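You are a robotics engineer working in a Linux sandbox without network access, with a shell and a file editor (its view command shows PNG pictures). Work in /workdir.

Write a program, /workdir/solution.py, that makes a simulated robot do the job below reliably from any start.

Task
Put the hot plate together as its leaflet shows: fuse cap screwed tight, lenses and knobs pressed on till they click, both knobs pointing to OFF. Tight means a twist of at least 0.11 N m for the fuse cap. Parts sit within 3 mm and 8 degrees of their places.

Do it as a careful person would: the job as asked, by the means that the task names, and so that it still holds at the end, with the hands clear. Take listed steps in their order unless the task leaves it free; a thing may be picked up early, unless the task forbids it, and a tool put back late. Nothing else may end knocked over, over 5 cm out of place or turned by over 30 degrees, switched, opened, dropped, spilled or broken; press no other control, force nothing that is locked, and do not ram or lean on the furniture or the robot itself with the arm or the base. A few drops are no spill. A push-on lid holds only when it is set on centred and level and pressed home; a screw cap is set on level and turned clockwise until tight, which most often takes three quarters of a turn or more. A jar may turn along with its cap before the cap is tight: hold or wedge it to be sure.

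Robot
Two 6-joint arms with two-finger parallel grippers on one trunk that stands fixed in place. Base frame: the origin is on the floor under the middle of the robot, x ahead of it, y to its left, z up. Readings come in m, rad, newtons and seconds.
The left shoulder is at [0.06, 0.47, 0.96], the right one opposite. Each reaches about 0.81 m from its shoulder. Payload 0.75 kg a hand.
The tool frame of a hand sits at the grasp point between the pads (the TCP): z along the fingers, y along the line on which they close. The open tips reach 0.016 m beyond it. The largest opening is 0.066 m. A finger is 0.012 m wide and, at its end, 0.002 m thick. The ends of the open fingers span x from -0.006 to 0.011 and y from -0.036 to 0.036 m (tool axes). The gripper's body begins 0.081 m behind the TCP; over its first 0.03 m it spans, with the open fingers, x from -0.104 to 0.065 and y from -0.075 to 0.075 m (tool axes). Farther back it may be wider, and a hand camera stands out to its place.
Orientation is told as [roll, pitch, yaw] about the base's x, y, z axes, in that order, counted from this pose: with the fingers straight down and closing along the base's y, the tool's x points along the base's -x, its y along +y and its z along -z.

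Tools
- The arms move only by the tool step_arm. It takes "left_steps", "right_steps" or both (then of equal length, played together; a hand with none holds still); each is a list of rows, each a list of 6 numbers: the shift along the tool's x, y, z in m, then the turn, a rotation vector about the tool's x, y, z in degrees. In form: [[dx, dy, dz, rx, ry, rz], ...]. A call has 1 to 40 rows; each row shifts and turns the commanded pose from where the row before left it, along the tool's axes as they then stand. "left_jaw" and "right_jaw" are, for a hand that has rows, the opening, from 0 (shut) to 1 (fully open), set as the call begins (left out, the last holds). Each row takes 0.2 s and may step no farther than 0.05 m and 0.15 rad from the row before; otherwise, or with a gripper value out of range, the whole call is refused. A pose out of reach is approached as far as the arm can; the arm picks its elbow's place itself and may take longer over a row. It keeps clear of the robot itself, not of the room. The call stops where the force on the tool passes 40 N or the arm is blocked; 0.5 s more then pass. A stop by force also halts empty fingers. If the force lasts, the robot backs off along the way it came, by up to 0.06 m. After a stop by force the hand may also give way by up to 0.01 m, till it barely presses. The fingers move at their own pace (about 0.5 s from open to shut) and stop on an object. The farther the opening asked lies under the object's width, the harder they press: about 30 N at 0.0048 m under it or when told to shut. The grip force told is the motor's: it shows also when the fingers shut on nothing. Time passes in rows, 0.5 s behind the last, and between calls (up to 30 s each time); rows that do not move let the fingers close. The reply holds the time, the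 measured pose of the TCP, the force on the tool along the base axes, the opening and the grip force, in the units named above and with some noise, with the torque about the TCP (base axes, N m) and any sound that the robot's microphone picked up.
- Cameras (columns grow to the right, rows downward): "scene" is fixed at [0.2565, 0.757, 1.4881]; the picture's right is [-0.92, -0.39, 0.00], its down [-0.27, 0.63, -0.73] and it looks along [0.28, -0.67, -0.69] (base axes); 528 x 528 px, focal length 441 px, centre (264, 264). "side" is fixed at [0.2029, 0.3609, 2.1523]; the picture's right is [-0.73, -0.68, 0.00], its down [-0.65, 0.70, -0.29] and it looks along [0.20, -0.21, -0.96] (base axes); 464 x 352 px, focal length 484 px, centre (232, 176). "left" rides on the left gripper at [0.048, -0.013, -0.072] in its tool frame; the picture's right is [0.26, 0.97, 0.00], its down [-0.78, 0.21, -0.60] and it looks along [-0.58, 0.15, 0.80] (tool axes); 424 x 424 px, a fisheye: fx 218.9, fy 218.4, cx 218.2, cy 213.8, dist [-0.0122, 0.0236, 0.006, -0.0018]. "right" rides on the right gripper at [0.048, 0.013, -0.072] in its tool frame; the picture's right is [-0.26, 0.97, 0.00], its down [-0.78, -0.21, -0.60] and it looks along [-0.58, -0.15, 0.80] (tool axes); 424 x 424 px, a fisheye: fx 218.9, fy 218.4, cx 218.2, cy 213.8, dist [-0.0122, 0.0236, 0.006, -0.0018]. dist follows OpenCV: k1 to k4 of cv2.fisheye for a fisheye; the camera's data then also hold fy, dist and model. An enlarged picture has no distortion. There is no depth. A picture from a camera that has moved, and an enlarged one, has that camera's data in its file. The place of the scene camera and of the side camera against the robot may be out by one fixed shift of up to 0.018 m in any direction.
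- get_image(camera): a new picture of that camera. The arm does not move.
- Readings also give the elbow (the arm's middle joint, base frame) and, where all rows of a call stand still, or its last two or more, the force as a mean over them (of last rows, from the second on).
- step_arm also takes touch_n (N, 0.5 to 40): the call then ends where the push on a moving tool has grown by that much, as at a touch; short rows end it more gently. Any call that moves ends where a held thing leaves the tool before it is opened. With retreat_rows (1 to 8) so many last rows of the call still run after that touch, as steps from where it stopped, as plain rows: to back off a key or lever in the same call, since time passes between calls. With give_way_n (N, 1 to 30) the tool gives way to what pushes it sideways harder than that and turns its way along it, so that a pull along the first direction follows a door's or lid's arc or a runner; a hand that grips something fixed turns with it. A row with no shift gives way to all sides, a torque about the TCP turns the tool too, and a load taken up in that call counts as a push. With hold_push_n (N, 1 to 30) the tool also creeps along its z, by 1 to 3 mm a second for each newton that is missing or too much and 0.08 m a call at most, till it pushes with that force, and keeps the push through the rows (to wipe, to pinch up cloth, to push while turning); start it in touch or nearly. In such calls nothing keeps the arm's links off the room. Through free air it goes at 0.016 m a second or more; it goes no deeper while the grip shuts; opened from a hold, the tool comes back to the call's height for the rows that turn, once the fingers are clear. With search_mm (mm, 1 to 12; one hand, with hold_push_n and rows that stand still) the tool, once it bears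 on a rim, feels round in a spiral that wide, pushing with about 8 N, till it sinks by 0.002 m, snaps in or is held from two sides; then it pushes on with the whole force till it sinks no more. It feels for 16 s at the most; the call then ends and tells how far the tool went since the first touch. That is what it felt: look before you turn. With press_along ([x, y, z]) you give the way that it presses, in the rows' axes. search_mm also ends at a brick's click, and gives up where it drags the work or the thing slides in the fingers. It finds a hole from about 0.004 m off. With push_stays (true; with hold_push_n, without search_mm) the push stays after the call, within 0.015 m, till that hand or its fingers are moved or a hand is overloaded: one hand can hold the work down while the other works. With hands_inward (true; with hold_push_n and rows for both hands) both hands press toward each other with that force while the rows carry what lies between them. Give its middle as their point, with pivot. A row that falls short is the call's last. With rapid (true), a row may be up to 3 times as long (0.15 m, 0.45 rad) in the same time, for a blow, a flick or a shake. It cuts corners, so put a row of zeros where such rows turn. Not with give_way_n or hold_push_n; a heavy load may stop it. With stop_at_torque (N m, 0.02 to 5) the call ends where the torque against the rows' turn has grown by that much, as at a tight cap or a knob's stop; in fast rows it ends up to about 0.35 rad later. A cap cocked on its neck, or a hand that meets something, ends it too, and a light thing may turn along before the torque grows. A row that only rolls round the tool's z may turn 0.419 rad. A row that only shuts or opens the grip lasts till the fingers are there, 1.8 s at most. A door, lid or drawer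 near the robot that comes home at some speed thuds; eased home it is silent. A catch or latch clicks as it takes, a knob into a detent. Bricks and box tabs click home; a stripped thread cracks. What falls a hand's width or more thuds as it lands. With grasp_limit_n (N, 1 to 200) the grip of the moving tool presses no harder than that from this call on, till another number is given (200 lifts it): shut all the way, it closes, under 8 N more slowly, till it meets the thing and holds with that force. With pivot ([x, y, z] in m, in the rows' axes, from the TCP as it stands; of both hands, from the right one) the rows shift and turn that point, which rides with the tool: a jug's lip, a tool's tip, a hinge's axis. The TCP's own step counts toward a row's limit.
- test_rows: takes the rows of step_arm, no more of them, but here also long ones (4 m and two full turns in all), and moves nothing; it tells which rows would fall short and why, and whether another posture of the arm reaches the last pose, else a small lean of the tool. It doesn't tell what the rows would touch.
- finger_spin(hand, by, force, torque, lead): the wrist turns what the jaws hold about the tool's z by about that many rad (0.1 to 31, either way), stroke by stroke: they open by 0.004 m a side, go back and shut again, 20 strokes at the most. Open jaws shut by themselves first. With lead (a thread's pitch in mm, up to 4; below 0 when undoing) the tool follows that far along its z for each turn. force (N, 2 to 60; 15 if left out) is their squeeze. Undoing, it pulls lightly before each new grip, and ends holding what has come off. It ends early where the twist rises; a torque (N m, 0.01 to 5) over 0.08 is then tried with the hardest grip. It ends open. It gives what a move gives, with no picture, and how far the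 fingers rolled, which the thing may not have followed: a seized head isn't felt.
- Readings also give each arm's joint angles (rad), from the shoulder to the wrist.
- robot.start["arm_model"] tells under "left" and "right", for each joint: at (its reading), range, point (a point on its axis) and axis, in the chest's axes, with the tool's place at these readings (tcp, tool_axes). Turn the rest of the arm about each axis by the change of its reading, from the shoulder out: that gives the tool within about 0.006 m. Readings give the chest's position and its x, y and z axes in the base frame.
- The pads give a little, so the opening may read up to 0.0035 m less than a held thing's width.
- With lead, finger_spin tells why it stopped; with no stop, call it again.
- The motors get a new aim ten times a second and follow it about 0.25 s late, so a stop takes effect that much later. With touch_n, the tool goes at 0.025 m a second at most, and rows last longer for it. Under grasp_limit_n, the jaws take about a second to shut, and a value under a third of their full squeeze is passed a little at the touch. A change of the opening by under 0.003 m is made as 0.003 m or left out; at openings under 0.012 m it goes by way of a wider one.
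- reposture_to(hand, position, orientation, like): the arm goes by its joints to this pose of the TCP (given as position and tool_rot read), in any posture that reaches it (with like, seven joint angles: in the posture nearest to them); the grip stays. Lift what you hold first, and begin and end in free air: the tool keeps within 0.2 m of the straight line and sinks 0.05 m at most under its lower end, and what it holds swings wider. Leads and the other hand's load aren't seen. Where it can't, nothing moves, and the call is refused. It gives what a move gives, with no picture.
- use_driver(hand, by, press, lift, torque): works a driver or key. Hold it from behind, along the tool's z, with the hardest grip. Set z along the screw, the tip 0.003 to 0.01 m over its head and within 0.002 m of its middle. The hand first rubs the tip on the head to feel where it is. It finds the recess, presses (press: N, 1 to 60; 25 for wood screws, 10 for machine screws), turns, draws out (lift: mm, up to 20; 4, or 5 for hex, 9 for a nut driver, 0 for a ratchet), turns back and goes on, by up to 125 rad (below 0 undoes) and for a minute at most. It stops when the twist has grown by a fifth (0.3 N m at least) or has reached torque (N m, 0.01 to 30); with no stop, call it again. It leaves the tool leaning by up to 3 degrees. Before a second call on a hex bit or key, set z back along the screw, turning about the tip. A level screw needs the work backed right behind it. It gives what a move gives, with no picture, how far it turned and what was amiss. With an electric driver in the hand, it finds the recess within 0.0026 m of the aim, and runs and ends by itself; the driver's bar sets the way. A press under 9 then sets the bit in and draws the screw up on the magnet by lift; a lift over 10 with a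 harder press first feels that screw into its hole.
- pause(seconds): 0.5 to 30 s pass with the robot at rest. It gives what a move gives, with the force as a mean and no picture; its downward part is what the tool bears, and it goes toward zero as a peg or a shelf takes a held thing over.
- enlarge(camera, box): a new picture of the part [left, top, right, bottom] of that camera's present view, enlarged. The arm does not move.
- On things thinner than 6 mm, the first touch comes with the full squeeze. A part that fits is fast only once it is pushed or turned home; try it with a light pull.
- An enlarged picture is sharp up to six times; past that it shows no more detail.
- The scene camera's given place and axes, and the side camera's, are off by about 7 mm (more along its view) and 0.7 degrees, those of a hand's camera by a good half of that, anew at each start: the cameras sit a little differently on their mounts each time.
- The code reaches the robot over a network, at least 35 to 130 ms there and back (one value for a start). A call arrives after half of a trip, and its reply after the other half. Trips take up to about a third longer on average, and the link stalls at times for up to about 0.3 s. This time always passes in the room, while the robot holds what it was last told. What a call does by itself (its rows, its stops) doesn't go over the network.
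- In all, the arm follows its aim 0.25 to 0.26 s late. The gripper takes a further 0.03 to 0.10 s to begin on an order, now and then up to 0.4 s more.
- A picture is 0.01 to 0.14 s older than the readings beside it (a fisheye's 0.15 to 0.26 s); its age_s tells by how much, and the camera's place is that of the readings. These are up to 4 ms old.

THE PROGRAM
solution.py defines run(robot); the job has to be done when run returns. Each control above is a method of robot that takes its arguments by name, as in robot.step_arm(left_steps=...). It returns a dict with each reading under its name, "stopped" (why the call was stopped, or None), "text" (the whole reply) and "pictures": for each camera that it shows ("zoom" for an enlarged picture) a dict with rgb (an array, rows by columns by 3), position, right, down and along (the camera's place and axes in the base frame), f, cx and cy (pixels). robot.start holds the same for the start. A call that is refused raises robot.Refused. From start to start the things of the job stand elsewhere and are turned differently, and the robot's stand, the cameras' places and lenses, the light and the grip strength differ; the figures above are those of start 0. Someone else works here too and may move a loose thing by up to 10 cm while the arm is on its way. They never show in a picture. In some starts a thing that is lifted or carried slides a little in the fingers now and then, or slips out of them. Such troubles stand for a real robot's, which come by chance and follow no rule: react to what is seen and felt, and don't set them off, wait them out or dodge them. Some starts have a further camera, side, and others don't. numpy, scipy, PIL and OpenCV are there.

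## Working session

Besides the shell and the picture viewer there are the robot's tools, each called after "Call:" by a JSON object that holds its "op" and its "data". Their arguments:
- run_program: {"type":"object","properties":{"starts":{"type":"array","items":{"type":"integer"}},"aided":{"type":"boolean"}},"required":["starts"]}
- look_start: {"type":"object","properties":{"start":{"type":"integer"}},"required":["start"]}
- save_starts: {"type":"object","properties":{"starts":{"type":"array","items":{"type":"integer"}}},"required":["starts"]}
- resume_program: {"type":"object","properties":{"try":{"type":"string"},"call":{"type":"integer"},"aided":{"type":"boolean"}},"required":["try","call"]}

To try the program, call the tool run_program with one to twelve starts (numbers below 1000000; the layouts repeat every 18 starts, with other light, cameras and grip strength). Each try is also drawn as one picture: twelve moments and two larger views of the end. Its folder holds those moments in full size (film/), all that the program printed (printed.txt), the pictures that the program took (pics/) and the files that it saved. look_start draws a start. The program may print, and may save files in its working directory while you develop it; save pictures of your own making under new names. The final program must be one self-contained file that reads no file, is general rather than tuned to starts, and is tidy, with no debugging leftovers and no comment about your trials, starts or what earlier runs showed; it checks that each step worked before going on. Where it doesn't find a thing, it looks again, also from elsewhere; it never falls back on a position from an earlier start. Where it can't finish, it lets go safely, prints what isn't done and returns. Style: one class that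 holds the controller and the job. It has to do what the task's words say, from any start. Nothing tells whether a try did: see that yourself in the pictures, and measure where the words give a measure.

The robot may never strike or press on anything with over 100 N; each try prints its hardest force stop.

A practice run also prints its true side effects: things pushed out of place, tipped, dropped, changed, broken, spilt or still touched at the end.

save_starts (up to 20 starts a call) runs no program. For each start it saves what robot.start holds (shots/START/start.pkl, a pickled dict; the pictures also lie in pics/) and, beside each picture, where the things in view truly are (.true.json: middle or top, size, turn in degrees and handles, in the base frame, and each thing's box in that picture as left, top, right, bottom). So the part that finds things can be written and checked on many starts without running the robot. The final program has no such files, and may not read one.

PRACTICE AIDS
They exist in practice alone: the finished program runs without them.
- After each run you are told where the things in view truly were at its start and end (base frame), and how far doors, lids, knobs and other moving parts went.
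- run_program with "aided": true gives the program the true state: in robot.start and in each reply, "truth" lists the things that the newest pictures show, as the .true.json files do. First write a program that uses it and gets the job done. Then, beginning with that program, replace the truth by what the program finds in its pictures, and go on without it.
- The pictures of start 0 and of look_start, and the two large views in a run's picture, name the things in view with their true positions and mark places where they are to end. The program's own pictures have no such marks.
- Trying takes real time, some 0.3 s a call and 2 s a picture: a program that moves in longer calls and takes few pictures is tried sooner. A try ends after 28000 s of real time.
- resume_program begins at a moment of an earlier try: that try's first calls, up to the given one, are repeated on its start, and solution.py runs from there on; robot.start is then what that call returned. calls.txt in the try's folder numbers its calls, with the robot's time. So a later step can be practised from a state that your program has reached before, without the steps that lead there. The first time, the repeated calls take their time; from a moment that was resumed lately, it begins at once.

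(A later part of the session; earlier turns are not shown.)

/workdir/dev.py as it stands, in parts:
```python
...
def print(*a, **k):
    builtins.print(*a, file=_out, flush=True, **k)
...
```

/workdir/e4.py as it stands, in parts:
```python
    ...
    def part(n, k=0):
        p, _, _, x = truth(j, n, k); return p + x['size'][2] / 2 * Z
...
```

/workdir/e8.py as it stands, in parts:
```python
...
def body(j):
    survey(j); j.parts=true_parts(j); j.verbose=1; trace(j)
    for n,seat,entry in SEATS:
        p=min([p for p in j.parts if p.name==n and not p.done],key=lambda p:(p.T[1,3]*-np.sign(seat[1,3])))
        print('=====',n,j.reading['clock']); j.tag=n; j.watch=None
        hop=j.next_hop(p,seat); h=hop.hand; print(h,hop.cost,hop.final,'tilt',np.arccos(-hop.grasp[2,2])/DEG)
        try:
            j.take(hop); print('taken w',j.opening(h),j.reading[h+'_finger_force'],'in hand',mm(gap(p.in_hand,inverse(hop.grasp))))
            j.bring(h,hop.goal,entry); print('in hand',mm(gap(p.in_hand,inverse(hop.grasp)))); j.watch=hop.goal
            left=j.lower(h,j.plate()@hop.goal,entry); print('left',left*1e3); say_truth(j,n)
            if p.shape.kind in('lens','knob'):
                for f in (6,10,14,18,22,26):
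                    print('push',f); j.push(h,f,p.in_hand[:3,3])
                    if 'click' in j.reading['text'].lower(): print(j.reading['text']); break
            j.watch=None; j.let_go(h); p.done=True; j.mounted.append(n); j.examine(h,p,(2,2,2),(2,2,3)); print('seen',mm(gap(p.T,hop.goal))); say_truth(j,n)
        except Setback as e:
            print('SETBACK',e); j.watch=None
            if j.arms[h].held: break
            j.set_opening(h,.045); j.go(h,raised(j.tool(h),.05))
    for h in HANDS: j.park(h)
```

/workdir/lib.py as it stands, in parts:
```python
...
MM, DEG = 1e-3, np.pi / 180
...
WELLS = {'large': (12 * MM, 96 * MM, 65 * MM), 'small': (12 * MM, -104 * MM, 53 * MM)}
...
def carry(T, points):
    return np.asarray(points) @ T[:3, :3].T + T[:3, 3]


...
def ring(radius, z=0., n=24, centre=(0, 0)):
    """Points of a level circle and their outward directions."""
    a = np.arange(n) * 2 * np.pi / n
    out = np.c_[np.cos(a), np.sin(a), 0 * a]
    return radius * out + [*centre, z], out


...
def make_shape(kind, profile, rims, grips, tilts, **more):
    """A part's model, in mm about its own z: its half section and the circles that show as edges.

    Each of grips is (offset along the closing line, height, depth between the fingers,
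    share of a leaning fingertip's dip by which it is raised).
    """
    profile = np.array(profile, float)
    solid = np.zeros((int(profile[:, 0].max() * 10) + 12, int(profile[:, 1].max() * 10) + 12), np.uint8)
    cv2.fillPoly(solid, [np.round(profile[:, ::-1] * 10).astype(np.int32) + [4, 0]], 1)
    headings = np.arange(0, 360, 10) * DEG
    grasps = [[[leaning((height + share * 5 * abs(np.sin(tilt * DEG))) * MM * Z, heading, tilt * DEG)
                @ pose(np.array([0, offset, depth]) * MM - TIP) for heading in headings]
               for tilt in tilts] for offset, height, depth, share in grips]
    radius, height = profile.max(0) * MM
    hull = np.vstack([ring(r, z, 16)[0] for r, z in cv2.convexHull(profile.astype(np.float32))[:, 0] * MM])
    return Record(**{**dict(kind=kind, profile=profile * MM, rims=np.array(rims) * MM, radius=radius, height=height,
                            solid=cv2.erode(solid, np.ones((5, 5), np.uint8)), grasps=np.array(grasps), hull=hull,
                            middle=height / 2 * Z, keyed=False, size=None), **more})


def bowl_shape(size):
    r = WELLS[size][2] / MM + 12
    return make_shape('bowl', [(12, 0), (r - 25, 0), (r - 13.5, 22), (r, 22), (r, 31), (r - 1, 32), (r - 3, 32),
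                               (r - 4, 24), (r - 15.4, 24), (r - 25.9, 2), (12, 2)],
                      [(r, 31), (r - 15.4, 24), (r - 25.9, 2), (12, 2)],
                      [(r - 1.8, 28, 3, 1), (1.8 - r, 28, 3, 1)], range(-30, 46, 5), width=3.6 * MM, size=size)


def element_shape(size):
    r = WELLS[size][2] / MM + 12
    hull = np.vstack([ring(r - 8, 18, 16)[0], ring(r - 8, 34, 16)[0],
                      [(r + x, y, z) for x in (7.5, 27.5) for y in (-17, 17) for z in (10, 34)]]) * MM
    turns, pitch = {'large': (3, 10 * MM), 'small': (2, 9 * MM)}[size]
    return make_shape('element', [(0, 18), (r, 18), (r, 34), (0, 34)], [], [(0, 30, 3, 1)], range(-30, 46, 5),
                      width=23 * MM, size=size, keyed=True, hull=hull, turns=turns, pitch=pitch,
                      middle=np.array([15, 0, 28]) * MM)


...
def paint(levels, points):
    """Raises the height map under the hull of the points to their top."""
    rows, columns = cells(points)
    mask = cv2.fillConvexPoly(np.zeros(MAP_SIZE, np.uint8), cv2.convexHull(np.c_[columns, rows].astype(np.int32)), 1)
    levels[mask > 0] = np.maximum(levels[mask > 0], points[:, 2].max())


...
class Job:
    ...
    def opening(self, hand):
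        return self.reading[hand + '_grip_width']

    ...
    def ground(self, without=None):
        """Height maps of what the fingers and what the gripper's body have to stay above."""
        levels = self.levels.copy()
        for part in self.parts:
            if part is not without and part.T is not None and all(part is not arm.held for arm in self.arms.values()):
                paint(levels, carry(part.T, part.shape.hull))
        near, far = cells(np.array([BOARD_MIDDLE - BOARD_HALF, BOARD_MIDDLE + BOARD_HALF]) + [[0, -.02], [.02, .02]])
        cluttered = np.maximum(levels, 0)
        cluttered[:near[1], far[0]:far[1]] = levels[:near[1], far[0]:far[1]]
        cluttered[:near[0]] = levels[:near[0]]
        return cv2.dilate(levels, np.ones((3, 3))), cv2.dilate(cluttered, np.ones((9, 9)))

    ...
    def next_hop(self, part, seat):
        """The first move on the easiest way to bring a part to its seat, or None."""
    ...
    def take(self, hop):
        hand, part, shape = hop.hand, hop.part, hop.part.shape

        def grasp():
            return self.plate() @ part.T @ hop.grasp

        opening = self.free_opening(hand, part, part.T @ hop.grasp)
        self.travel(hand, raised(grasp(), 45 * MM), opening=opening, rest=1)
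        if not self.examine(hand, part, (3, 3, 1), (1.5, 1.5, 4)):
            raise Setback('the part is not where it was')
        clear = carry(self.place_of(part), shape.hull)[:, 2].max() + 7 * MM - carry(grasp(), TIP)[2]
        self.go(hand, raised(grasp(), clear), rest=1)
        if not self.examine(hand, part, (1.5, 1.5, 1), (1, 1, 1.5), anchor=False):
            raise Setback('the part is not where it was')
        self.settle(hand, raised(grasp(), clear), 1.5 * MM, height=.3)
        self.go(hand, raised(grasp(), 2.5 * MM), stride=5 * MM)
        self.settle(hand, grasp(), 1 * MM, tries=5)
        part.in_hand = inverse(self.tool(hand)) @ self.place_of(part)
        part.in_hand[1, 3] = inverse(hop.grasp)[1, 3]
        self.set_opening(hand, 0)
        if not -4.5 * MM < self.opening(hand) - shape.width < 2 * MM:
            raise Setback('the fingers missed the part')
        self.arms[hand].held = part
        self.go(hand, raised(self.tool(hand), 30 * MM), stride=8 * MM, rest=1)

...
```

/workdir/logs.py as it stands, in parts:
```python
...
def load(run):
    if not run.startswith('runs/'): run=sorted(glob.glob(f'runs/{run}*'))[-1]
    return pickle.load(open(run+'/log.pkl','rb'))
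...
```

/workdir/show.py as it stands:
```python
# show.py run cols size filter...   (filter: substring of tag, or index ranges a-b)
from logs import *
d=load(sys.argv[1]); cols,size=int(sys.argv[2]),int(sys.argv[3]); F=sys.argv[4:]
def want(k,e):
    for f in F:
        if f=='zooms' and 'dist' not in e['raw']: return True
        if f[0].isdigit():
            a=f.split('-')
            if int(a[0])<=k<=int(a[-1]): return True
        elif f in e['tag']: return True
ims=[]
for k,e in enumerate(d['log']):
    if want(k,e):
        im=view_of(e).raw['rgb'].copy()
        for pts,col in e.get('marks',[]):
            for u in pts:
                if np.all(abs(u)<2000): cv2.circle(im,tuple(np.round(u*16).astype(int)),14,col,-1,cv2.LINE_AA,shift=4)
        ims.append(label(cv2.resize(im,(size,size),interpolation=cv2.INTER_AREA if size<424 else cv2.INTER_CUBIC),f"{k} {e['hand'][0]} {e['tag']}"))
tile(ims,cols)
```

```bash
cd /workdir && python3 show.py 014 2 636 24-25; python3 - <<'E'
from logs import *
d=load('014')
for c in d['calls'][-9:]: print(c['tag'],c['reply']['left_grip_width'],c['reply']['left_finger_force'],c['reply']['left_contact_force'],c['reply']['stopped'])
print(d['calls'][-4]['reply']['text'])
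E
```

```text
large element 0.0369 0.1 [0.8, 0.6, 4.3] None
large element 0.0369 0.0 [2.6, 1.5, 3.8] None
large element 0.0369 0.1 [-8.8, 0.1, 2.5] None
large element 0.0369 0.0 [0.8, 0.0, -5.8] None
large element 0.0369 0.0 [-4.5, -0.2, 3.7] None
large element 0.0369 0.0 [-5.6, 0.4, 5.2] None
large element 0.025 25.1 [-5.5, -0.1, 3.3] None
large element 0.0447 0.2 [-6.0, -0.3, 3.9] None
large element 0.045 0.1 [0.3, -0.2, -6.6] None
clock: 142.9
left_position: [0.5421, 0.3735, 0.7999]
left_tool_rot: [-0.086, -0.625, -0.583]
left_contact_force: [-5.6, 0.4, 5.2]
left_torque: [-0.12, 0.09, -0.21]
left_grip_width: 0.0369
left_finger_force: 0.0
left_joint angles: [0.045, 0.522, 0.0, 1.918, 1.133, 0.422, -1.562]
left_elbow: [0.2611, 0.4611, 1.1899]
right_position: [0.3328, -0.469, 1.022]
right_tool_rot: [-0.04, -0.058, 0.092]
right_contact_force: [3.9, -0.3, 0.7]
right_torque: [-0.1, 0.05, -0.02]
right_grip_width: 0.0177
right_finger_force: 0.0
right_joint angles: [0.031, -0.314, 0.0, 2.026, -0.038, 1.37, -0.056]
right_elbow: [0.0239, -0.471, 1.2639]
left joints allow a turn about the tool's z of: [1.396, -4.538]
chest position: [0.0, 0.0001, 0.9599]
chest axes: [[1.0, 0.0, 0.0], [0.0, 1.0, 0.0], [0.0, 0.0, 1.0]]
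```

View /workdir/tmp/a.png

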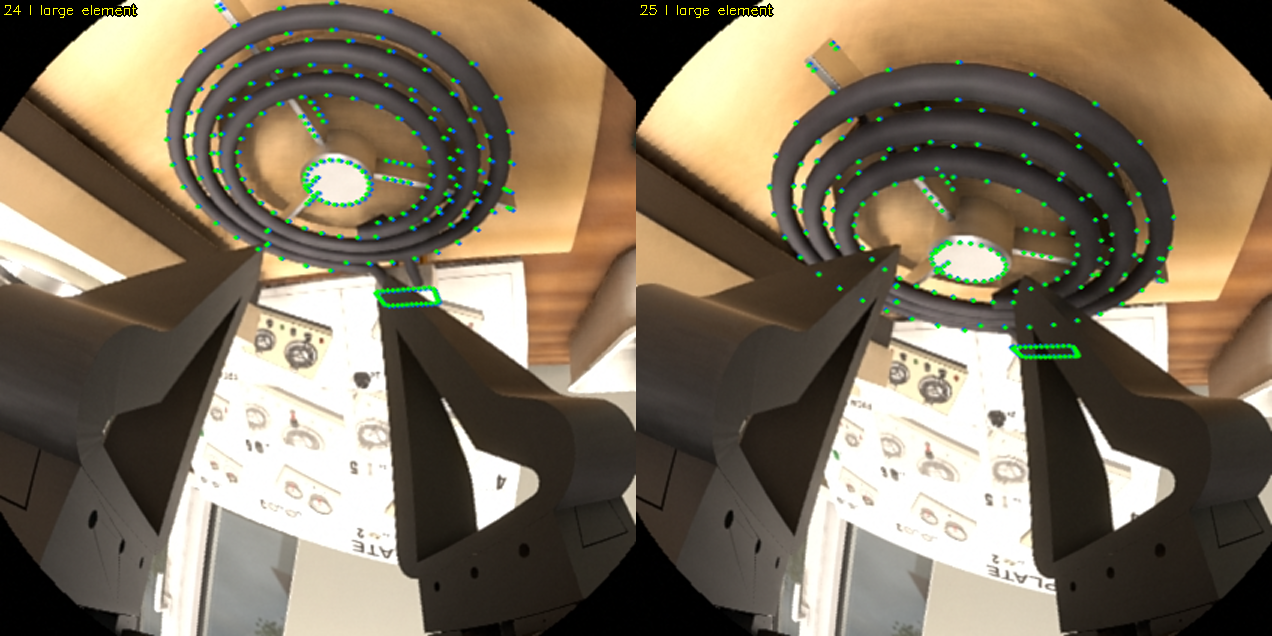

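```bash
cd /workdir && python3 - <<'E'
s=open('src/15_shapes.py').read()
s=s.replace("middle=height / 2 * Z, keyed=False, size=None)","blocks=[hull], middle=height / 2 * Z, keyed=False, size=None)")
s=s.replace('''    r = WELLS[size][2] / MM + 12
    return make_shape('bowl',''','''    r = WELLS[size][2] / MM + 12
    wall = np.stack([ring(radius * MM, 32 * MM)[0] for radius in (r - 4, r)], 1)
    blocks = [ring(r * MM, 24 * MM)[0], *np.concatenate([wall, np.roll(wall, 1, 0)], 1)]
    return make_shape('bowl',''')
s=s.replace("range(-30, 46, 5), width=3.6 * MM, size=size)","range(-30, 46, 5),\n                      width=4 * MM, size=size, blocks=blocks)")
s=s.replace("width=23 * MM, size=size, keyed=True, hull=hull, turns=turns","width=25 * MM, size=size, keyed=True, hull=hull, blocks=[hull], turns=turns")
open('src/15_shapes.py','w').write(s)
s=open('src/40_plan.py').read()
s=s.replace("                paint(levels, carry(part.T, part.shape.hull))","                for block in part.shape.blocks:\n                    paint(levels, carry(part.T, block))")
open('src/40_plan.py','w').write(s)
s=open('src/50_handle.py').read()
s=s.replace("if not -4.5 * MM < self.opening(hand) - shape.width < 2 * MM:","if abs(self.opening(hand) - shape.width) > 3 * MM:")
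open('src/50_handle.py','w').write(s)
s=open('e8.py').read()
s=s.replace("hop=j.next_hop(p,seat); h=hop.hand;","hop=j.next_hop(p,seat)\n        if hop is None: continue\n        h=hop.hand;")
open('e8.py','w').write(s)
E
./build.sh e8.py; cp lib.py /tmp/lib.py; python3 t3.py 9 2 0
```

```text
9 0 s large bowl: l0>0(c0.0 b0.91) | small bowl: r10>10(c0.6 b0.77) | large element: l5>5(c0.1 b0.83) | small element: r20>20(c1.2 b0.77) | fuse: l0>0(c0.0 b0.96) | fuse cap: l0>0(c0.1 b0.96) | red lens: l0>0(c0.1 b1.49) | green lens: l10>10(c0.5 b0.91) | red lens: r15>15(c0.8 b1.44) | knob: l0>0(c0.0 b1.29) | knob: r0>0(c0.6 b0.82)
2 0 s large bowl: l30>30(c3.8 b0.62) | small bowl: r15>15(c1.3 b0.68) | large element: l35>35(c5.3 b0.52) | small element: r25>25(c2.0 b0.73) | fuse: r20>20(c1.5 b0.69) | fuse cap: r30>30(c2.8 b0.96) | red lens: l10>10(c0.3 b0.90) | green lens: r15>15(c0.8 b0.87) | red lens: r0>0(c0.0 b1.02) | knob: l15>15(c1.0 b0.69) | knob: r0>0(c0.5 b0.77)
0 0 s large bowl: l10>10(c0.9 b0.69) | small bowl: r35>35(c4.5 b0.68) | large element: l25>25(c2.0 b0.74) | small element: r35>35(c5.4 b0.50) | fuse: l15>15(c0.6 b0.85) | fuse cap: r40>40(c6.0 b0.60) | red lens: l0>0(c0.0 b1.03) | green lens: l25>25(c1.8 b0.82) | red lens: r25>25(c2.5 b1.24) | knob: l5>5(c0.1 b0.91) | knob: r15>15(c1.1 b0.68)
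```

Call:
{"op": "run_program", "data": {"starts": [9], "aided": true}}

```text
start 9: the program ran to its end; ended at 454 s after 417 calls; force stops 1, the hardest at 40 N; side effects: none; picture: runs/015_start9/film.png
truly, at the start (base frame, m): large chrome bowl middle [0.38, 0.37, 0.768], turned -90.0 degrees; large heating element middle [0.558, 0.37, 0.77], turned -90.0 degrees; small chrome bowl middle [0.379, -0.282, 0.768], turned 120.0 degrees; small heating element middle [0.558, -0.26, 0.77], turned -90.0 degrees; cartridge fuse middle [0.327, 0.075, 0.776], turned -90.0 degrees; control knob middle [0.304, 0.155, 0.763], turned -80.0 degrees; control knob middle [0.307, -0.126, 0.763], turned 87.0 degrees; red lamp lens middle [0.3, 0.099, 0.76], turned -77.0 degrees; red lamp lens middle [0.351, 0.15, 0.76], turned 171.0 degrees; green lamp lens middle [0.327, -0.07, 0.76], turned -90.0 degrees; fuse cap middle [0.343, 0.019, 0.764], turned 32.0 degrees; hot plate middle [0.512, 0.055, 0.788], turned -90.0 degrees; hot plate parts board middle [0.475, 0.055, 0.755], turned -90.0 degrees; hot plate leaflet middle [0.777, 0.237, 0.873], turned -88.0 degrees
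truly, at the end (base frame, m): large chrome bowl middle [0.524, 0.15, 0.806], turned -120.0 degrees; large heating element middle [0.541, 0.15, 0.814], turned -90.0 degrees; small chrome bowl middle [0.524, -0.048, 0.806], turned 80.0 degrees; small heating element middle [0.541, -0.048, 0.814], turned -92.0 degrees; control knob middle [0.304, 0.155, 0.763], turned -80.0 degrees; control knob middle [0.307, -0.126, 0.763], turned 87.0 degrees; red lamp lens middle [0.411, -0.113, 0.82], turned -95.0 degrees; red lamp lens middle [0.411, 0.215, 0.82], turned -83.0 degrees; green lamp lens middle [0.412, 0.019, 0.82], turned -91.0 degrees; fuse cap middle [0.411, 0.077, 0.829], turned 134.0 degrees; bamboo tray middle [0.45, -0.52, 0.755], turned -90.0 degrees; folded teal t-shirt middle [0.485, 0.585, 0.771], turned -89.0 degrees; folded teal t-shirt middle [0.495, 0.589, 0.75], turned -91.0 degrees; palm brush middle [0.655, -0.47, 0.771], turned -90.0 degrees; scouring salt tub middle [0.655, -0.4, 0.773], turned -90.0 degrees; pan wax tin middle [0.655, -0.545, 0.758], turned -90.0 degrees
```

```bash
cd /workdir && sed -n '/===== large element/,$p' runs/015*/out.txt | cut -c1-160
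```

```text
===== large element 129.1
left 0.12089461031758557 True tilt 4.999999999999992
look 24 left False (6, 6, [-0.1, 0.1, -0.0], [0.0, -0.0, -0.0])
  fit 24 large element 160 216 [-1.1 -0.7  0.3 -0.1  0.   0.2]
look 25 left False (0, 1, [0.0, 0.0, 0.0], [0.0, 0.0, 0.0])
  fit 25 large element 144 190 [ 0.1  0.1  0.1  0.1  0.  -0.2]
taken w 0.0252 24.6 in hand [-0.4  0.   1.3  0.3  0.1 -0.2]
look 26 left True (22, 31, [-0.1, -0.2, 0.1], [0.0, -0.0, -0.02])
  fit 26 large element 128 158 [-0.4 -0.   0.   0.2  0.3 -0.2]
look 27 left True (24, 32, [-0.0, 0.0, 0.1], [0.01, -0.01, 0.01])
  fit 27 large element 117 157 [-0.1  0.1 -0.   0.3  0.2  0.1]
in hand [ 0.  -0.2  1.3  0.2  0.7 -0. ]
     [-1.4  0.8 14.1  0.3  0.1  0. ] w 25.2 F [16.8, -10.2, -4.2] M [0.14, 0.25, -0.03]   
     [-0.4 -1.8 14.  -0.2 -0.1  0.2] w 25.2 F [-10.1, 6.7, -0.3] M [0.0, -0.23, 0.07]   
     [-0.5 -1.1 12.3 -0.2  0.1  0.2] w 25.2 F [-3.2, 1.0, 0.8] M [0.09, 0.0, -0.04]   
     [-1.5 -0.3  7.3  0.   0.5  0.4] w 25.2 F [-8.6, 5.5, 0.4] M [0.15, 0.2, -0.04]   
     [-0.6 -1.3  3.1 -0.1 -0.1  0.3] w 25.2 F [14.7, -9.9, -3.9] M [0.04, 0.28, 0.03]   
     [-0.4 -0.4  2.6 -0.  -0.2 -0.1] w 25.2 F [-4.8, 1.7, 1.4] M [-0.13, 0.03, 0.05]   
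     [-0.2 -0.8  0.9 -0.  -0.2 -0.2] w 25.2 F [-0.2, -0.9, 5.3] M [-0.01, 0.37, 0.04]   
     [-0.1 -0.8  0.8 -0.  -0.2 -0.2] w 25.2 F [-13.1, 8.5, 4.4] M [-0.15, -0.13, 0.05]   
     [ 0.  -0.7  0.8 -0.  -0.2 -0.2] w 25.2 F [-12.9, 7.9, 7.7] M [0.1, 0.19, 0.04]   
left 0.8338722557528211
   TRUE large element [30.2 96.   2. ] foot -14.0 top 18.0 yaw 0.0 tilt 0 {}
look 28 left True (32, 41, [0.2, -0.3, -0.1], [0.04, 0.02, 0.03])
  fit 28 large element 132 209 [ 0.2 -0.1 -0.   0.3 -0.   0.1]
seen [-0.  -1.3  1.  -0.  -0.   0.2]
   TRUE large element [30.2 95.   2. ] foot -14.0 top 18.0 yaw 0.0 tilt 0 {}
===== small element 167.9
right 1.1642536131021968 True tilt 20.00000000000001
look 29 right False (7, 12, [-0.5, -1.0, 0.2], [0.06, -0.03, -0.06])
  fit 29 small element 128 166 [-1.3 -0.8 -0.8 -0.2  0.2  0.2]
look 30 right False (6, 8, [-0.2, -0.5, 0.2], [0.06, -0.01, -0.01])
  fit 30 small element 108 149 [ 0.4  0.4 -0.1  0.1 -0.  -0. ]
taken w 0.0247 25.1 in hand [ 0.   0.  -0.2 -0.1  0.1 -0.1]
look 31 right True (36, 39, [-0.1, 0.2, 0.2], [-0.05, -0.05, 0.0])
  fit 31 small element 81 117 [-3.3 -1.6  0.3 -3.7  6.8 -1.4]
look 32 right True (31, 36, [0.2, -0.0, 0.2], [0.0, 0.0, -0.02])
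  fit 32 small element 85 117 [ 0.3  0.2  0.   0.4 -0.7 -0.1]
in hand [ 2.9  0.8 -1.5 -0.9  6.9  1.7]
     [-1.4  2.8 24.6  0.6 -0.3  0.3] w 24.7 F [-10.5, -10.9, -1.3] M [0.18, -0.22, 0.04]   
     [ 1.2 -0.7 19.7 -0.5 -0.2  0.4] w 24.7 F [-11.2, -11.4, -1.3] M [0.24, -0.15, 0.05]   
     [ 1.2  1.  19.9  0.2  0.1 -0.3] w 24.7 F [0.5, 1.6, 2.3] M [-0.27, 0.15, 0.01]   
     [-1.4 -0.6 13.7  0.1  0.3 -0.4] w 24.7 F [-0.6, -0.9, 1.5] M [0.02, 0.02, 0.0]   
     [-1.8 -0.6 11.1 -0.1  0.4 -0.3] w 24.7 F [-2.8, -2.9, 2.7] M [-0.14, 0.19, -0.04]   
     [-1.2  0.9  8.3  0.2  0.1  0.1] w 24.7 F [-0.2, 0.4, 2.7] M [-0.27, 0.18, 0.0]   
     [-0.5 -0.4  5.5 -0.2 -0.1  0.1] w 24.7 F [0.8, 1.3, 3.6] M [-0.16, 0.27, -0.02]   
     [-0.9 -0.2  1.5 -0.2 -0.1  0.1] w 24.7 F [-0.3, 0.0, 3.2] M [-0.28, 0.18, -0.05]   
     [-0.1  0.4 -0.1  0.3 -0.1  0.2] w 24.7 F [-6.9, -5.0, 4.6] M [-0.32, -0.02, -0.04]   
     [ 0.7  2.  -0.3  0.4 -0.3 -0.6] w 24.7 F [-9.9, -10.1, 5.7] M [-0.14, 0.29, -0.01]   
     [ 0.8  2.2 -0.2  0.5 -0.2 -0.5] w 24.7 F [-11.5, -11.1, 5.7] M [-0.03, -0.27, -0.09]   
left -0.22290723457196737
   TRUE small element [  29.2 -103.     2. ] foot -14.0 top 18.0 yaw -2.0 tilt 0 {}
look 33 right True (48, 52, [-0.0, 0.2, -0.0], [-0.02, -0.02, -0.02])
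  fit 33 small element 100 160 [-0.2 -0.7  0.3 -0.5  0.2  0.5]
seen [ 0.5  1.5  0.3 -0.2  0.1 -0.1]
   TRUE small element [  29.2 -103.     2. ] foot -14.0 top 18.0 yaw -2.0 tilt 0 {}
===== fuse 204.3
left 0.001060912101914028 True tilt 0.0
look 34 left True (55, 59, [0.1, -0.1, -0.4], [-0.06, -0.01, 0.04])
  fit 35 fuse 66 86 [-1.1  1.2  0.8  0.5  0.5 -0. ]
  fit 36 fuse 63 88 [-0.5  0.3  0.3  0.   0.   0. ]
taken w 0.0086 25.1 in hand [ 0.8  0.   0.1  0.2  0.1 -0. ]
look 37 left True (107, 112, [0.0, 0.1, -1.1], [0.07, -0.0, 0.04])
  fit 38 fuse 43 55 [ 1.5 -0.2  0.1  0.5 -1.7  0.5]
look 39 left True (72, 74, [0.0, -0.2, -0.3], [0.03, -0.02, -0.02])
  fit 40 fuse 42 54 [-0.2  0.1  0.2  0.1  0.3  0. ]
in hand [-0.   1.  -0.2 -1.3 -0.3 -0.4]
     [-0.5 -2.3 37.1 -0.2  0.   0. ] w 8.6 F [12.7, -13.1, -1.1] M [0.13, 0.22, -0.03]   
     [-0.5 -0.1 33.7 -0.2 -0.   0.2] w 8.6 F [13.4, -14.3, -1.7] M [0.18, 0.18, 0.0]   
     [-0.1 -0.5 32.9 -0.2 -0.   0.2] w 8.6 F [-9.7, 10.3, 0.0] M [-0.2, -0.12, 0.0]   
     [-0.  -0.6 32.  -0.2 -0.   0.2] w 8.6 F [-5.0, 5.0, 2.3] M [0.12, 0.22, 0.01]   
left 32.03250264790714
   TRUE fuse [-99.8  21.   27. ] foot 3.0 top 51.0 yaw 10.0 tilt 0 {}
look 41 left True (116, 124, [0.0, 0.1, -0.4], [-0.08, -0.04, -0.01])
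  fit 42 fuse 23 87 [ 1.2 -1.   0.6  1.1 -1.3  0. ]
seen [-0.2 -0.6 31.6 -0.1  0.   0.4]
   TRUE fuse [-99.8  21.   -4. ] foot -28.0 top 20.0 yaw 10.0 tilt 0 {}
===== fuse cap 240.5
left 0.2941641838333426 True tilt 0.0
look 43 left True (85, 94, [1.0, -0.9, -1.2], [-0.02, 0.14, 0.04])
  fit 44 fuse cap 70 109 [-0.3  0.3  1.4 -0.3  0.5  0. ]
  fit 45 fuse cap 57 109 [ 0.2 -0.3  0.1 -0.5  0.4  0. ]
taken w 0.026 25.2 in hand [ 0.5  0.   2.2 -0.2  0.1 -0. ]
look 46 left True (81, 86, [0.1, -0.5, -1.1], [0.06, -0.0, -0.02])
  fit 47 fuse cap 51 67 [-0.2  0.  -0.7  0.4  1.  -0. ]
look 48 left True (57, 65, [-0.3, 0.0, -0.5], [-0.04, -0.01, 0.03])
  fit 49 fuse cap 44 67 [ 0.  -0.  -0.1 -0.1 -0.1  0. ]
in hand [ 0.6 -0.1  3.   0.3  1.  -0. ]
     [ 1.  -1.6 22.3 -0.3 -0.1  0.3] w 26.0 F [0.4, 0.9, 2.8] M [0.25, 0.08, -0.02]   
     [ 0.2 -0.5 18.8 -0.3 -0.1  0.3] w 26.0 F [4.0, -5.0, 3.4] M [0.27, 0.09, -0.01]   
     [-0.4  0.4 15.9 -0.2 -0.1  0.3] w 26.0 F [4.1, -4.4, 2.2] M [0.25, 0.1, -0.03]   
     [-2.1  1.7 11.   0.3  0.4  0.1] w 26.0 F [-5.9, 7.5, 1.9] M [0.15, 0.16, 0.01]   
     [ 0.2 -1.7  8.5 -0.6 -0.4  0.1] w 26.0 F [1.3, -1.5, 3.2] M [0.09, 0.19, 0.0]   
     [-0.7 -0.8  6.2 -0.1 -0.  -0.1] w 26.0 F [-9.4, 11.6, 2.1] M [-0.15, -0.08, 0.07]   
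     [-0.3 -1.1  5.9 -0.   0.1 -0.1] w 26.0 F [-10.8, 12.5, 4.2] M [-0.14, -0.07, 0.04]   
     [ 1.4 -1.4  2.7 -0.2 -0.2 -0.1] w 26.0 F [0.8, 0.0, 8.8] M [0.11, 0.25, -0.04]   
     [ 1.5 -1.5  2.6 -0.3 -0.3 -0.1] w 25.7 F [-0.8, 2.4, 12.6] M [0.06, 0.1, -0.02]   
     [ 1.3 -1.3  2.7 -0.1 -0.1  0.1] w 25.7 F [-10.2, 11.9, 10.4] M [-0.17, -0.13, -0.01]   
left 2.667113818220268
   TRUE fuse cap [-99.8  22.   17. ] foot 4.0 top 29.0 yaw 224.0 tilt 0 {}
look 50 left True (78, 84, [0.0, -0.2, -0.6], [0.04, 0.0, 0.03])
  fit 51 fuse cap 72 109 [-1.3  1.3  1.4 -0.7 -1.2  0. ]
seen [ 0.1 -0.2  4.1 -0.8 -1.3  0.2]
   TRUE fuse cap [-99.8  22.   17. ] foot 4.0 top 29.0 yaw 224.0 tilt 0 {}
===== red lens 281.9
left 0.5600163992358169 True tilt 9.999999999999975
look 52 left True (48, 84, [1.0, -0.9, -0.7], [0.02, 0.03, 0.05])
  fit 53 red lens 59 64 [-0.  -0.   0.4 -0.1  0.1 -0. ]
  fit 54 red lens 60 65 [ 0.2  0.2  0.4  0.   0.1 -0. ]
taken w 0.0151 25.0 in hand [-1.4  0.   0.6  0.3 -0.1  0.3]
look 55 left True (69, 85, [-0.3, -0.5, -0.3], [-0.0, -0.03, 0.02])
  fit 56 red lens 29 34 [-0.3  0.2  0.3  0.1 -0.1 -0.1]
look 57 left True (57, 71, [0.5, -0.6, -0.1], [0.02, 0.03, -0.04])
  fit 58 red lens 32 34 [-0.   0.  -0.   0.1  0.  -0. ]
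in hand [-1.  -0.1  0.4  0.1 -0.   0.4]
     [ 1.7 -0.8 11.5 -0.  -0.2 -0.2] w 15.1 F [2.0, -1.6, 2.9] M [0.16, 0.14, -0.02]   
     [-0.4  0.4  7.4 -0.1 -0.1 -0.2] w 15.1 F [4.1, -3.4, 2.6] M [0.22, 0.13, -0.01]   
     [-0.2 -0.   5.2  0.   0.  -0.2] w 15.1 F [-8.5, 5.2, 1.4] M [0.02, -0.01, -0.01]   
     [ 0.5 -0.8  3.2 -0.3 -0.3 -0.2] w 15.1 F [1.8, -1.6, 4.3] M [0.14, 0.2, -0.02]   
     [ 0.4 -0.6  1.9 -0.2 -0.1 -0.2] w 15.1 F [-10.5, 7.5, 5.3] M [-0.11, -0.2, 0.0]   
     [ 0.6 -0.8  1.9 -0.1 -0.1 -0.2] w 15.1 F [-11.5, 7.0, 8.5] M [0.02, -0.17, -0.03]   
     [ 0.8 -0.9  1.5 -0.1  0.  -0.2] w 15.1 F [-10.7, 8.0, 15.8] M [-0.06, -0.17, -0.06]   
left 1.5258304362368857
   TRUE red lens [-210.8   44.   -52. ] foot -60.0 top -44.0 yaw 13.0 tilt 0 {}
   TRUE red lens [-98.8 160.    9. ] foot 1.0 top 17.0 yaw 19.0 tilt 1 {}
push 6
     [ 0.8 -0.8  1.6  0.2 -0.2 -0.3] w 15.1 F [-2.0, 1.1, 14.0] M [-0.18, -0.15, -0.02]   
push 10
     [ 0.5 -0.7  0.7  0.1 -0.4 -0.3] w 15.1 F [3.6, -3.2, 17.4] M [0.15, 0.16, 0.03]  {'heard': 'snap'} ['heard: snap']
push 14
     [ 0.3 -0.6 -1.3 -0.1 -0.8 -0.3] w 14.8 F [3.4, -2.9, 19.1] M [0.12, 0.25, 0.03]   
push 18
     [ 0.4 -0.5 -4.1 -0.3 -1.1 -0.3] w 14.8 F [2.6, -2.5, 21.3] M [0.11, 0.22, 0.01]   
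push 22
     [ 0.5 -0.7 -5.4 -0.5 -1.3 -0.5] w 14.3 F [5.5, -4.8, 28.3] M [-0.06, 0.31, 0.0]   
push 26
     [ 0.8 -0.6 -5.4 -0.7 -1.5 -0.6] w 14.3 F [4.3, -3.1, 37.2] M [-0.02, 0.39, -0.04]   
look 59 left True (73, 79, [-0.5, 0.2, 0.0], [0.0, -0.0, -0.03])
  fit 60 red lens 53 66 [-0.6  0.9  5.4  0.5  1.5  0. ]
seen [-0.5  0.4  0.2  0.1 -0.  -0.2]
   TRUE red lens [-210.8   44.   -52. ] foot -60.0 top -44.0 yaw 13.0 tilt 0 {}
   TRUE red lens [-99.8 160.    8. ] foot 0.0 top 16.0 yaw 7.0 tilt 0 {}
===== green lens 326.5
left 0.5224755837373553 True tilt 10.000000000000012
look 61 left True (29, 41, [-0.1, -0.6, -0.6], [-0.0, 0.02, -0.02])
  fit 62 red lens 58 66 [-0.7  0.3  0.5 -0.   0.  -0. ]
  fit 63 red lens 54 66 [-0.2  0.1  0.  -0.1 -0.1  0. ]
taken w 0.0151 24.9 in hand [ 1.2  0.   5.1  0.1  0.2 -0.1]
look 64 left True (74, 88, [-0.2, -0.4, -0.3], [0.02, -0.03, 0.03])
  fit 65 red lens 35 37 [ 0.1 -0.3  1.1 -0.1  0.3  0.1]
look 66 left True (59, 65, [-0.3, 0.4, -0.2], [-0.04, -0.0, -0.02])
  fit 67 red lens 21 36 [ 0.3 -0.4 -0.1 -0.4 -0.1 -0. ]
in hand [ 0.3 -0.2  4.3  0.6 -0.  -0.3]
     [-0.1 -0.1 14.3 -0.1 -0.2 -0.1] w 15.1 F [-9.5, 12.2, -0.3] M [-0.22, -0.12, -0.01]   ['heard: pop', 'heard: snap']
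     [ 0.6 -1.  13.  -0.3 -0.3 -0.1] w 15.1 F [1.1, -0.6, 2.7] M [0.17, 0.15, -0.02]   
     [ 0.2  0.6  9.2  0.2 -0.  -0. ] w 15.1 F [-7.3, 8.4, 0.9] M [-0.09, -0.01, -0.02]   
     [ 0.8 -0.2  7.1  0.  -0.1 -0.1] w 15.1 F [-0.3, 0.4, 5.4] M [0.19, 0.25, 0.0]   
     [ 0.5 -0.4  4.6 -0.1 -0.2 -0.1] w 14.8 F [2.0, -1.6, 3.6] M [0.12, 0.21, 0.03]   
     [ 0.2  0.3  1.3  0.1 -0.  -0.1] w 14.8 F [-9.9, 11.1, 1.9] M [-0.14, -0.08, 0.03]   
     [ 0.5 -0.2  1.   0.  -0.1 -0.1] w 14.8 F [-8.3, 10.5, 6.4] M [-0.03, -0.06, -0.01]   
     [ 0.9 -0.3  0.9  0.  -0.1 -0.1] w 14.8 F [-10.6, 11.6, 11.3] M [0.15, 0.06, 0.01]   
left 0.9134411968145795
   TRUE green lens [-98.8 -37.    9. ] foot 1.0 top 18.0 yaw 9.0 tilt 1 {}
push 6
     [ 0.6 -0.1 -0.6  0.2 -0.3 -0.3] w 14.8 F [-0.5, 1.3, 20.8] M [0.17, 0.21, 0.02]  {'heard': 'snap'} ['heard: snap']
push 10
     [ 0.4 -0.1 -3.4  0.4 -0.3 -0.3] w 15.1 F [1.5, -2.2, 21.1] M [0.19, 0.17, 0.01]   
push 14
     [ 0.1  0.7 -9.3  0.7 -0.1  0.1] w 14.6 F [-2.0, 3.3, 22.8] M [0.04, 0.33, 0.04]   
push 18
     [ 0.3  0.5 -9.2  0.7 -0.3  0.2] w 14.3 F [-3.4, 4.0, 33.1] M [0.07, 0.53, 0.04]   
push 22
     [ 0.4  0.8 -9.2  0.9 -0.3  0.3] w 14.3 F [-8.4, 10.2, 35.7] M [-0.07, 0.44, -0.02]   
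push 26
     [-0.   0.4 -9.3  1.  -0.3  0.4] w 14.3 F [0.6, -0.4, 2.8] M [-0.09, 0.09, -0.04] stopped in row 3 (left hand): the force on the tool passed its limit at 40
look 68 left True (71, 85, [-0.1, -0.1, -0.2], [0.01, 0.0, 0.01])
  fit 69 red lens 57 66 [ 0.2 -0.2  9.5 -1.   0.3  0. ]
seen [ 0.3  0.2  0.3 -0.  -0.   0.4]
   TRUE green lens [-98.8 -36.    8. ] foot 0.0 top 16.0 yaw -1.0 tilt 0 {}
===== red lens 367.0
right 0.729732923467405 True tilt 15.000000000000018
look 70 right True (24, 28, [0.0, 0.7, -0.4], [-0.15, 0.02, 0.04])
  fit 71 red lens 57 66 [0.4 0.8 0.2 0.2 0.  0. ]
  fit 72 red lens 58 66 [-0.  -0.  -0.2  0.1 -0.  -0. ]
taken w 0.0151 25.6 in hand [-0.   0.  -1.  -0.1  0.1  0.1]
look 73 right True (62, 92, [-0.0, -0.4, 0.6], [-0.02, -0.01, 0.01])
  fit 74 red lens 31 32 [-0.1 -0.1 -1.  -0.1  0.   0. ]
look 75 right True (48, 71, [0.1, 0.0, 0.2], [-0.05, 0.03, -0.03])
  fit 76 red lens 26 32 [ 0.1  0.1 -0.1  0.2 -0.1  0. ]
in hand [ 0.3  0.   0.  -0.   0.   0.1]
     [-0.4 -1.2 10.7 -0.1  0.1  0. ] w 15.1 F [-5.7, -5.8, 2.3] M [0.07, 0.01, -0.01]   ['heard: snap']
     [ 0.2 -0.4  6.7 -0.2  0.1 -0.1] w 15.1 F [-3.8, -3.3, 1.9] M [-0.2, 0.23, -0.01]   
     [ 0.8  0.6  5.   0.2 -0.3 -0.2] w 15.1 F [2.3, 1.4, 5.3] M [-0.18, 0.25, -0.05]   
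     [ 0.1 -0.2  1.5 -0.1 -0.1 -0.2] w 15.1 F [-5.9, -5.5, 2.8] M [-0.07, 0.07, -0.02]   
     [0.3 0.7 1.3 0.3 0.1 0.4] w 15.1 F [-8.3, -7.5, 5.5] M [0.14, -0.19, 0.02]   
     [ 0.5  0.7  1.2 -0.1 -0.2 -0.3] w 15.1 F [-4.8, -6.0, 9.5] M [-0.2, 0.29, -0.06]   
left 1.190838339836242
   TRUE red lens [ -98.8 -168.     9. ] foot 1.0 top 18.0 yaw -10.0 tilt 1 {}
   TRUE red lens [-99.8 160.    8. ] foot 0.0 top 16.0 yaw 7.0 tilt 0 {}
push 6
     [ 0.6  1.   0.8 -0.  -0.2 -0.4] w 15.1 F [-4.1, -5.9, 20.6] M [0.02, 0.12, -0.05]   
push 10
     [ 0.2  0.4 -2.2 -0.3  0.1 -0.6] w 15.1 F [-3.5, -6.1, 20.3] M [0.07, 0.05, -0.06]  {'heard': 'snap'} ['heard: snap']
push 14
     [-0.1  0.2 -5.3 -0.5  0.5 -0.8] w 14.8 F [-0.6, -3.2, 25.4] M [-0.21, 0.26, -0.04]   
push 18
     [-0.2  0.3 -5.4 -0.6  0.8 -0.8] w 14.8 F [-6.1, -6.6, 29.3] M [0.13, -0.11, -0.04]   
push 22
     [-0.3  0.3 -5.5 -0.6  1.3 -0.9] w 14.8 F [-5.5, -6.9, 32.4] M [0.08, -0.24, 0.05]   
push 26
     [-0.4  0.4 -5.6 -0.7  1.4 -0.9] w 14.8 F [-1.5, -2.2, 37.7] M [-0.35, 0.18, -0.07]   
look 77 right True (60, 82, [-0.1, 0.4, -0.0], [-0.13, -0.0, 0.0])
  fit 78 red lens 62 66 [-0.3 -0.1  4.8  0.8 -1.3  0. ]
seen [-0.4 -0.3 -0.3 -0.3  0.3 -0.8]
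   TRUE red lens [ -99.8 -168.     8. ] foot 0.0 top 16.0 yaw -5.0 tilt 0 {}
   TRUE red lens [-99.8 160.    8. ] foot 0.0 top 16.0 yaw 7.0 tilt 0 {}
===== knob 415.6
left 0.008669431045217484 True tilt 0.0
look 79 left True (45, 57, [0.3, -0.4, -0.6], [-0.02, 0.05, 0.03])
  fit 80 knob 44 193 [-0.3  1.3  1.2  0.9  0.3 -8. ]
SETBACK the part is not where it was
===== knob 427.7
right 0.6006097457762749 True tilt 0.0
look 81 right True (21, 21, [-1.1, -0.6, -1.7], [0.06, -0.01, -0.07])
  fit 82 knob 62 195 [ 1.7  2.6  2.  -0.5 -1.8  9.2]
SETBACK the part is not where it was
```

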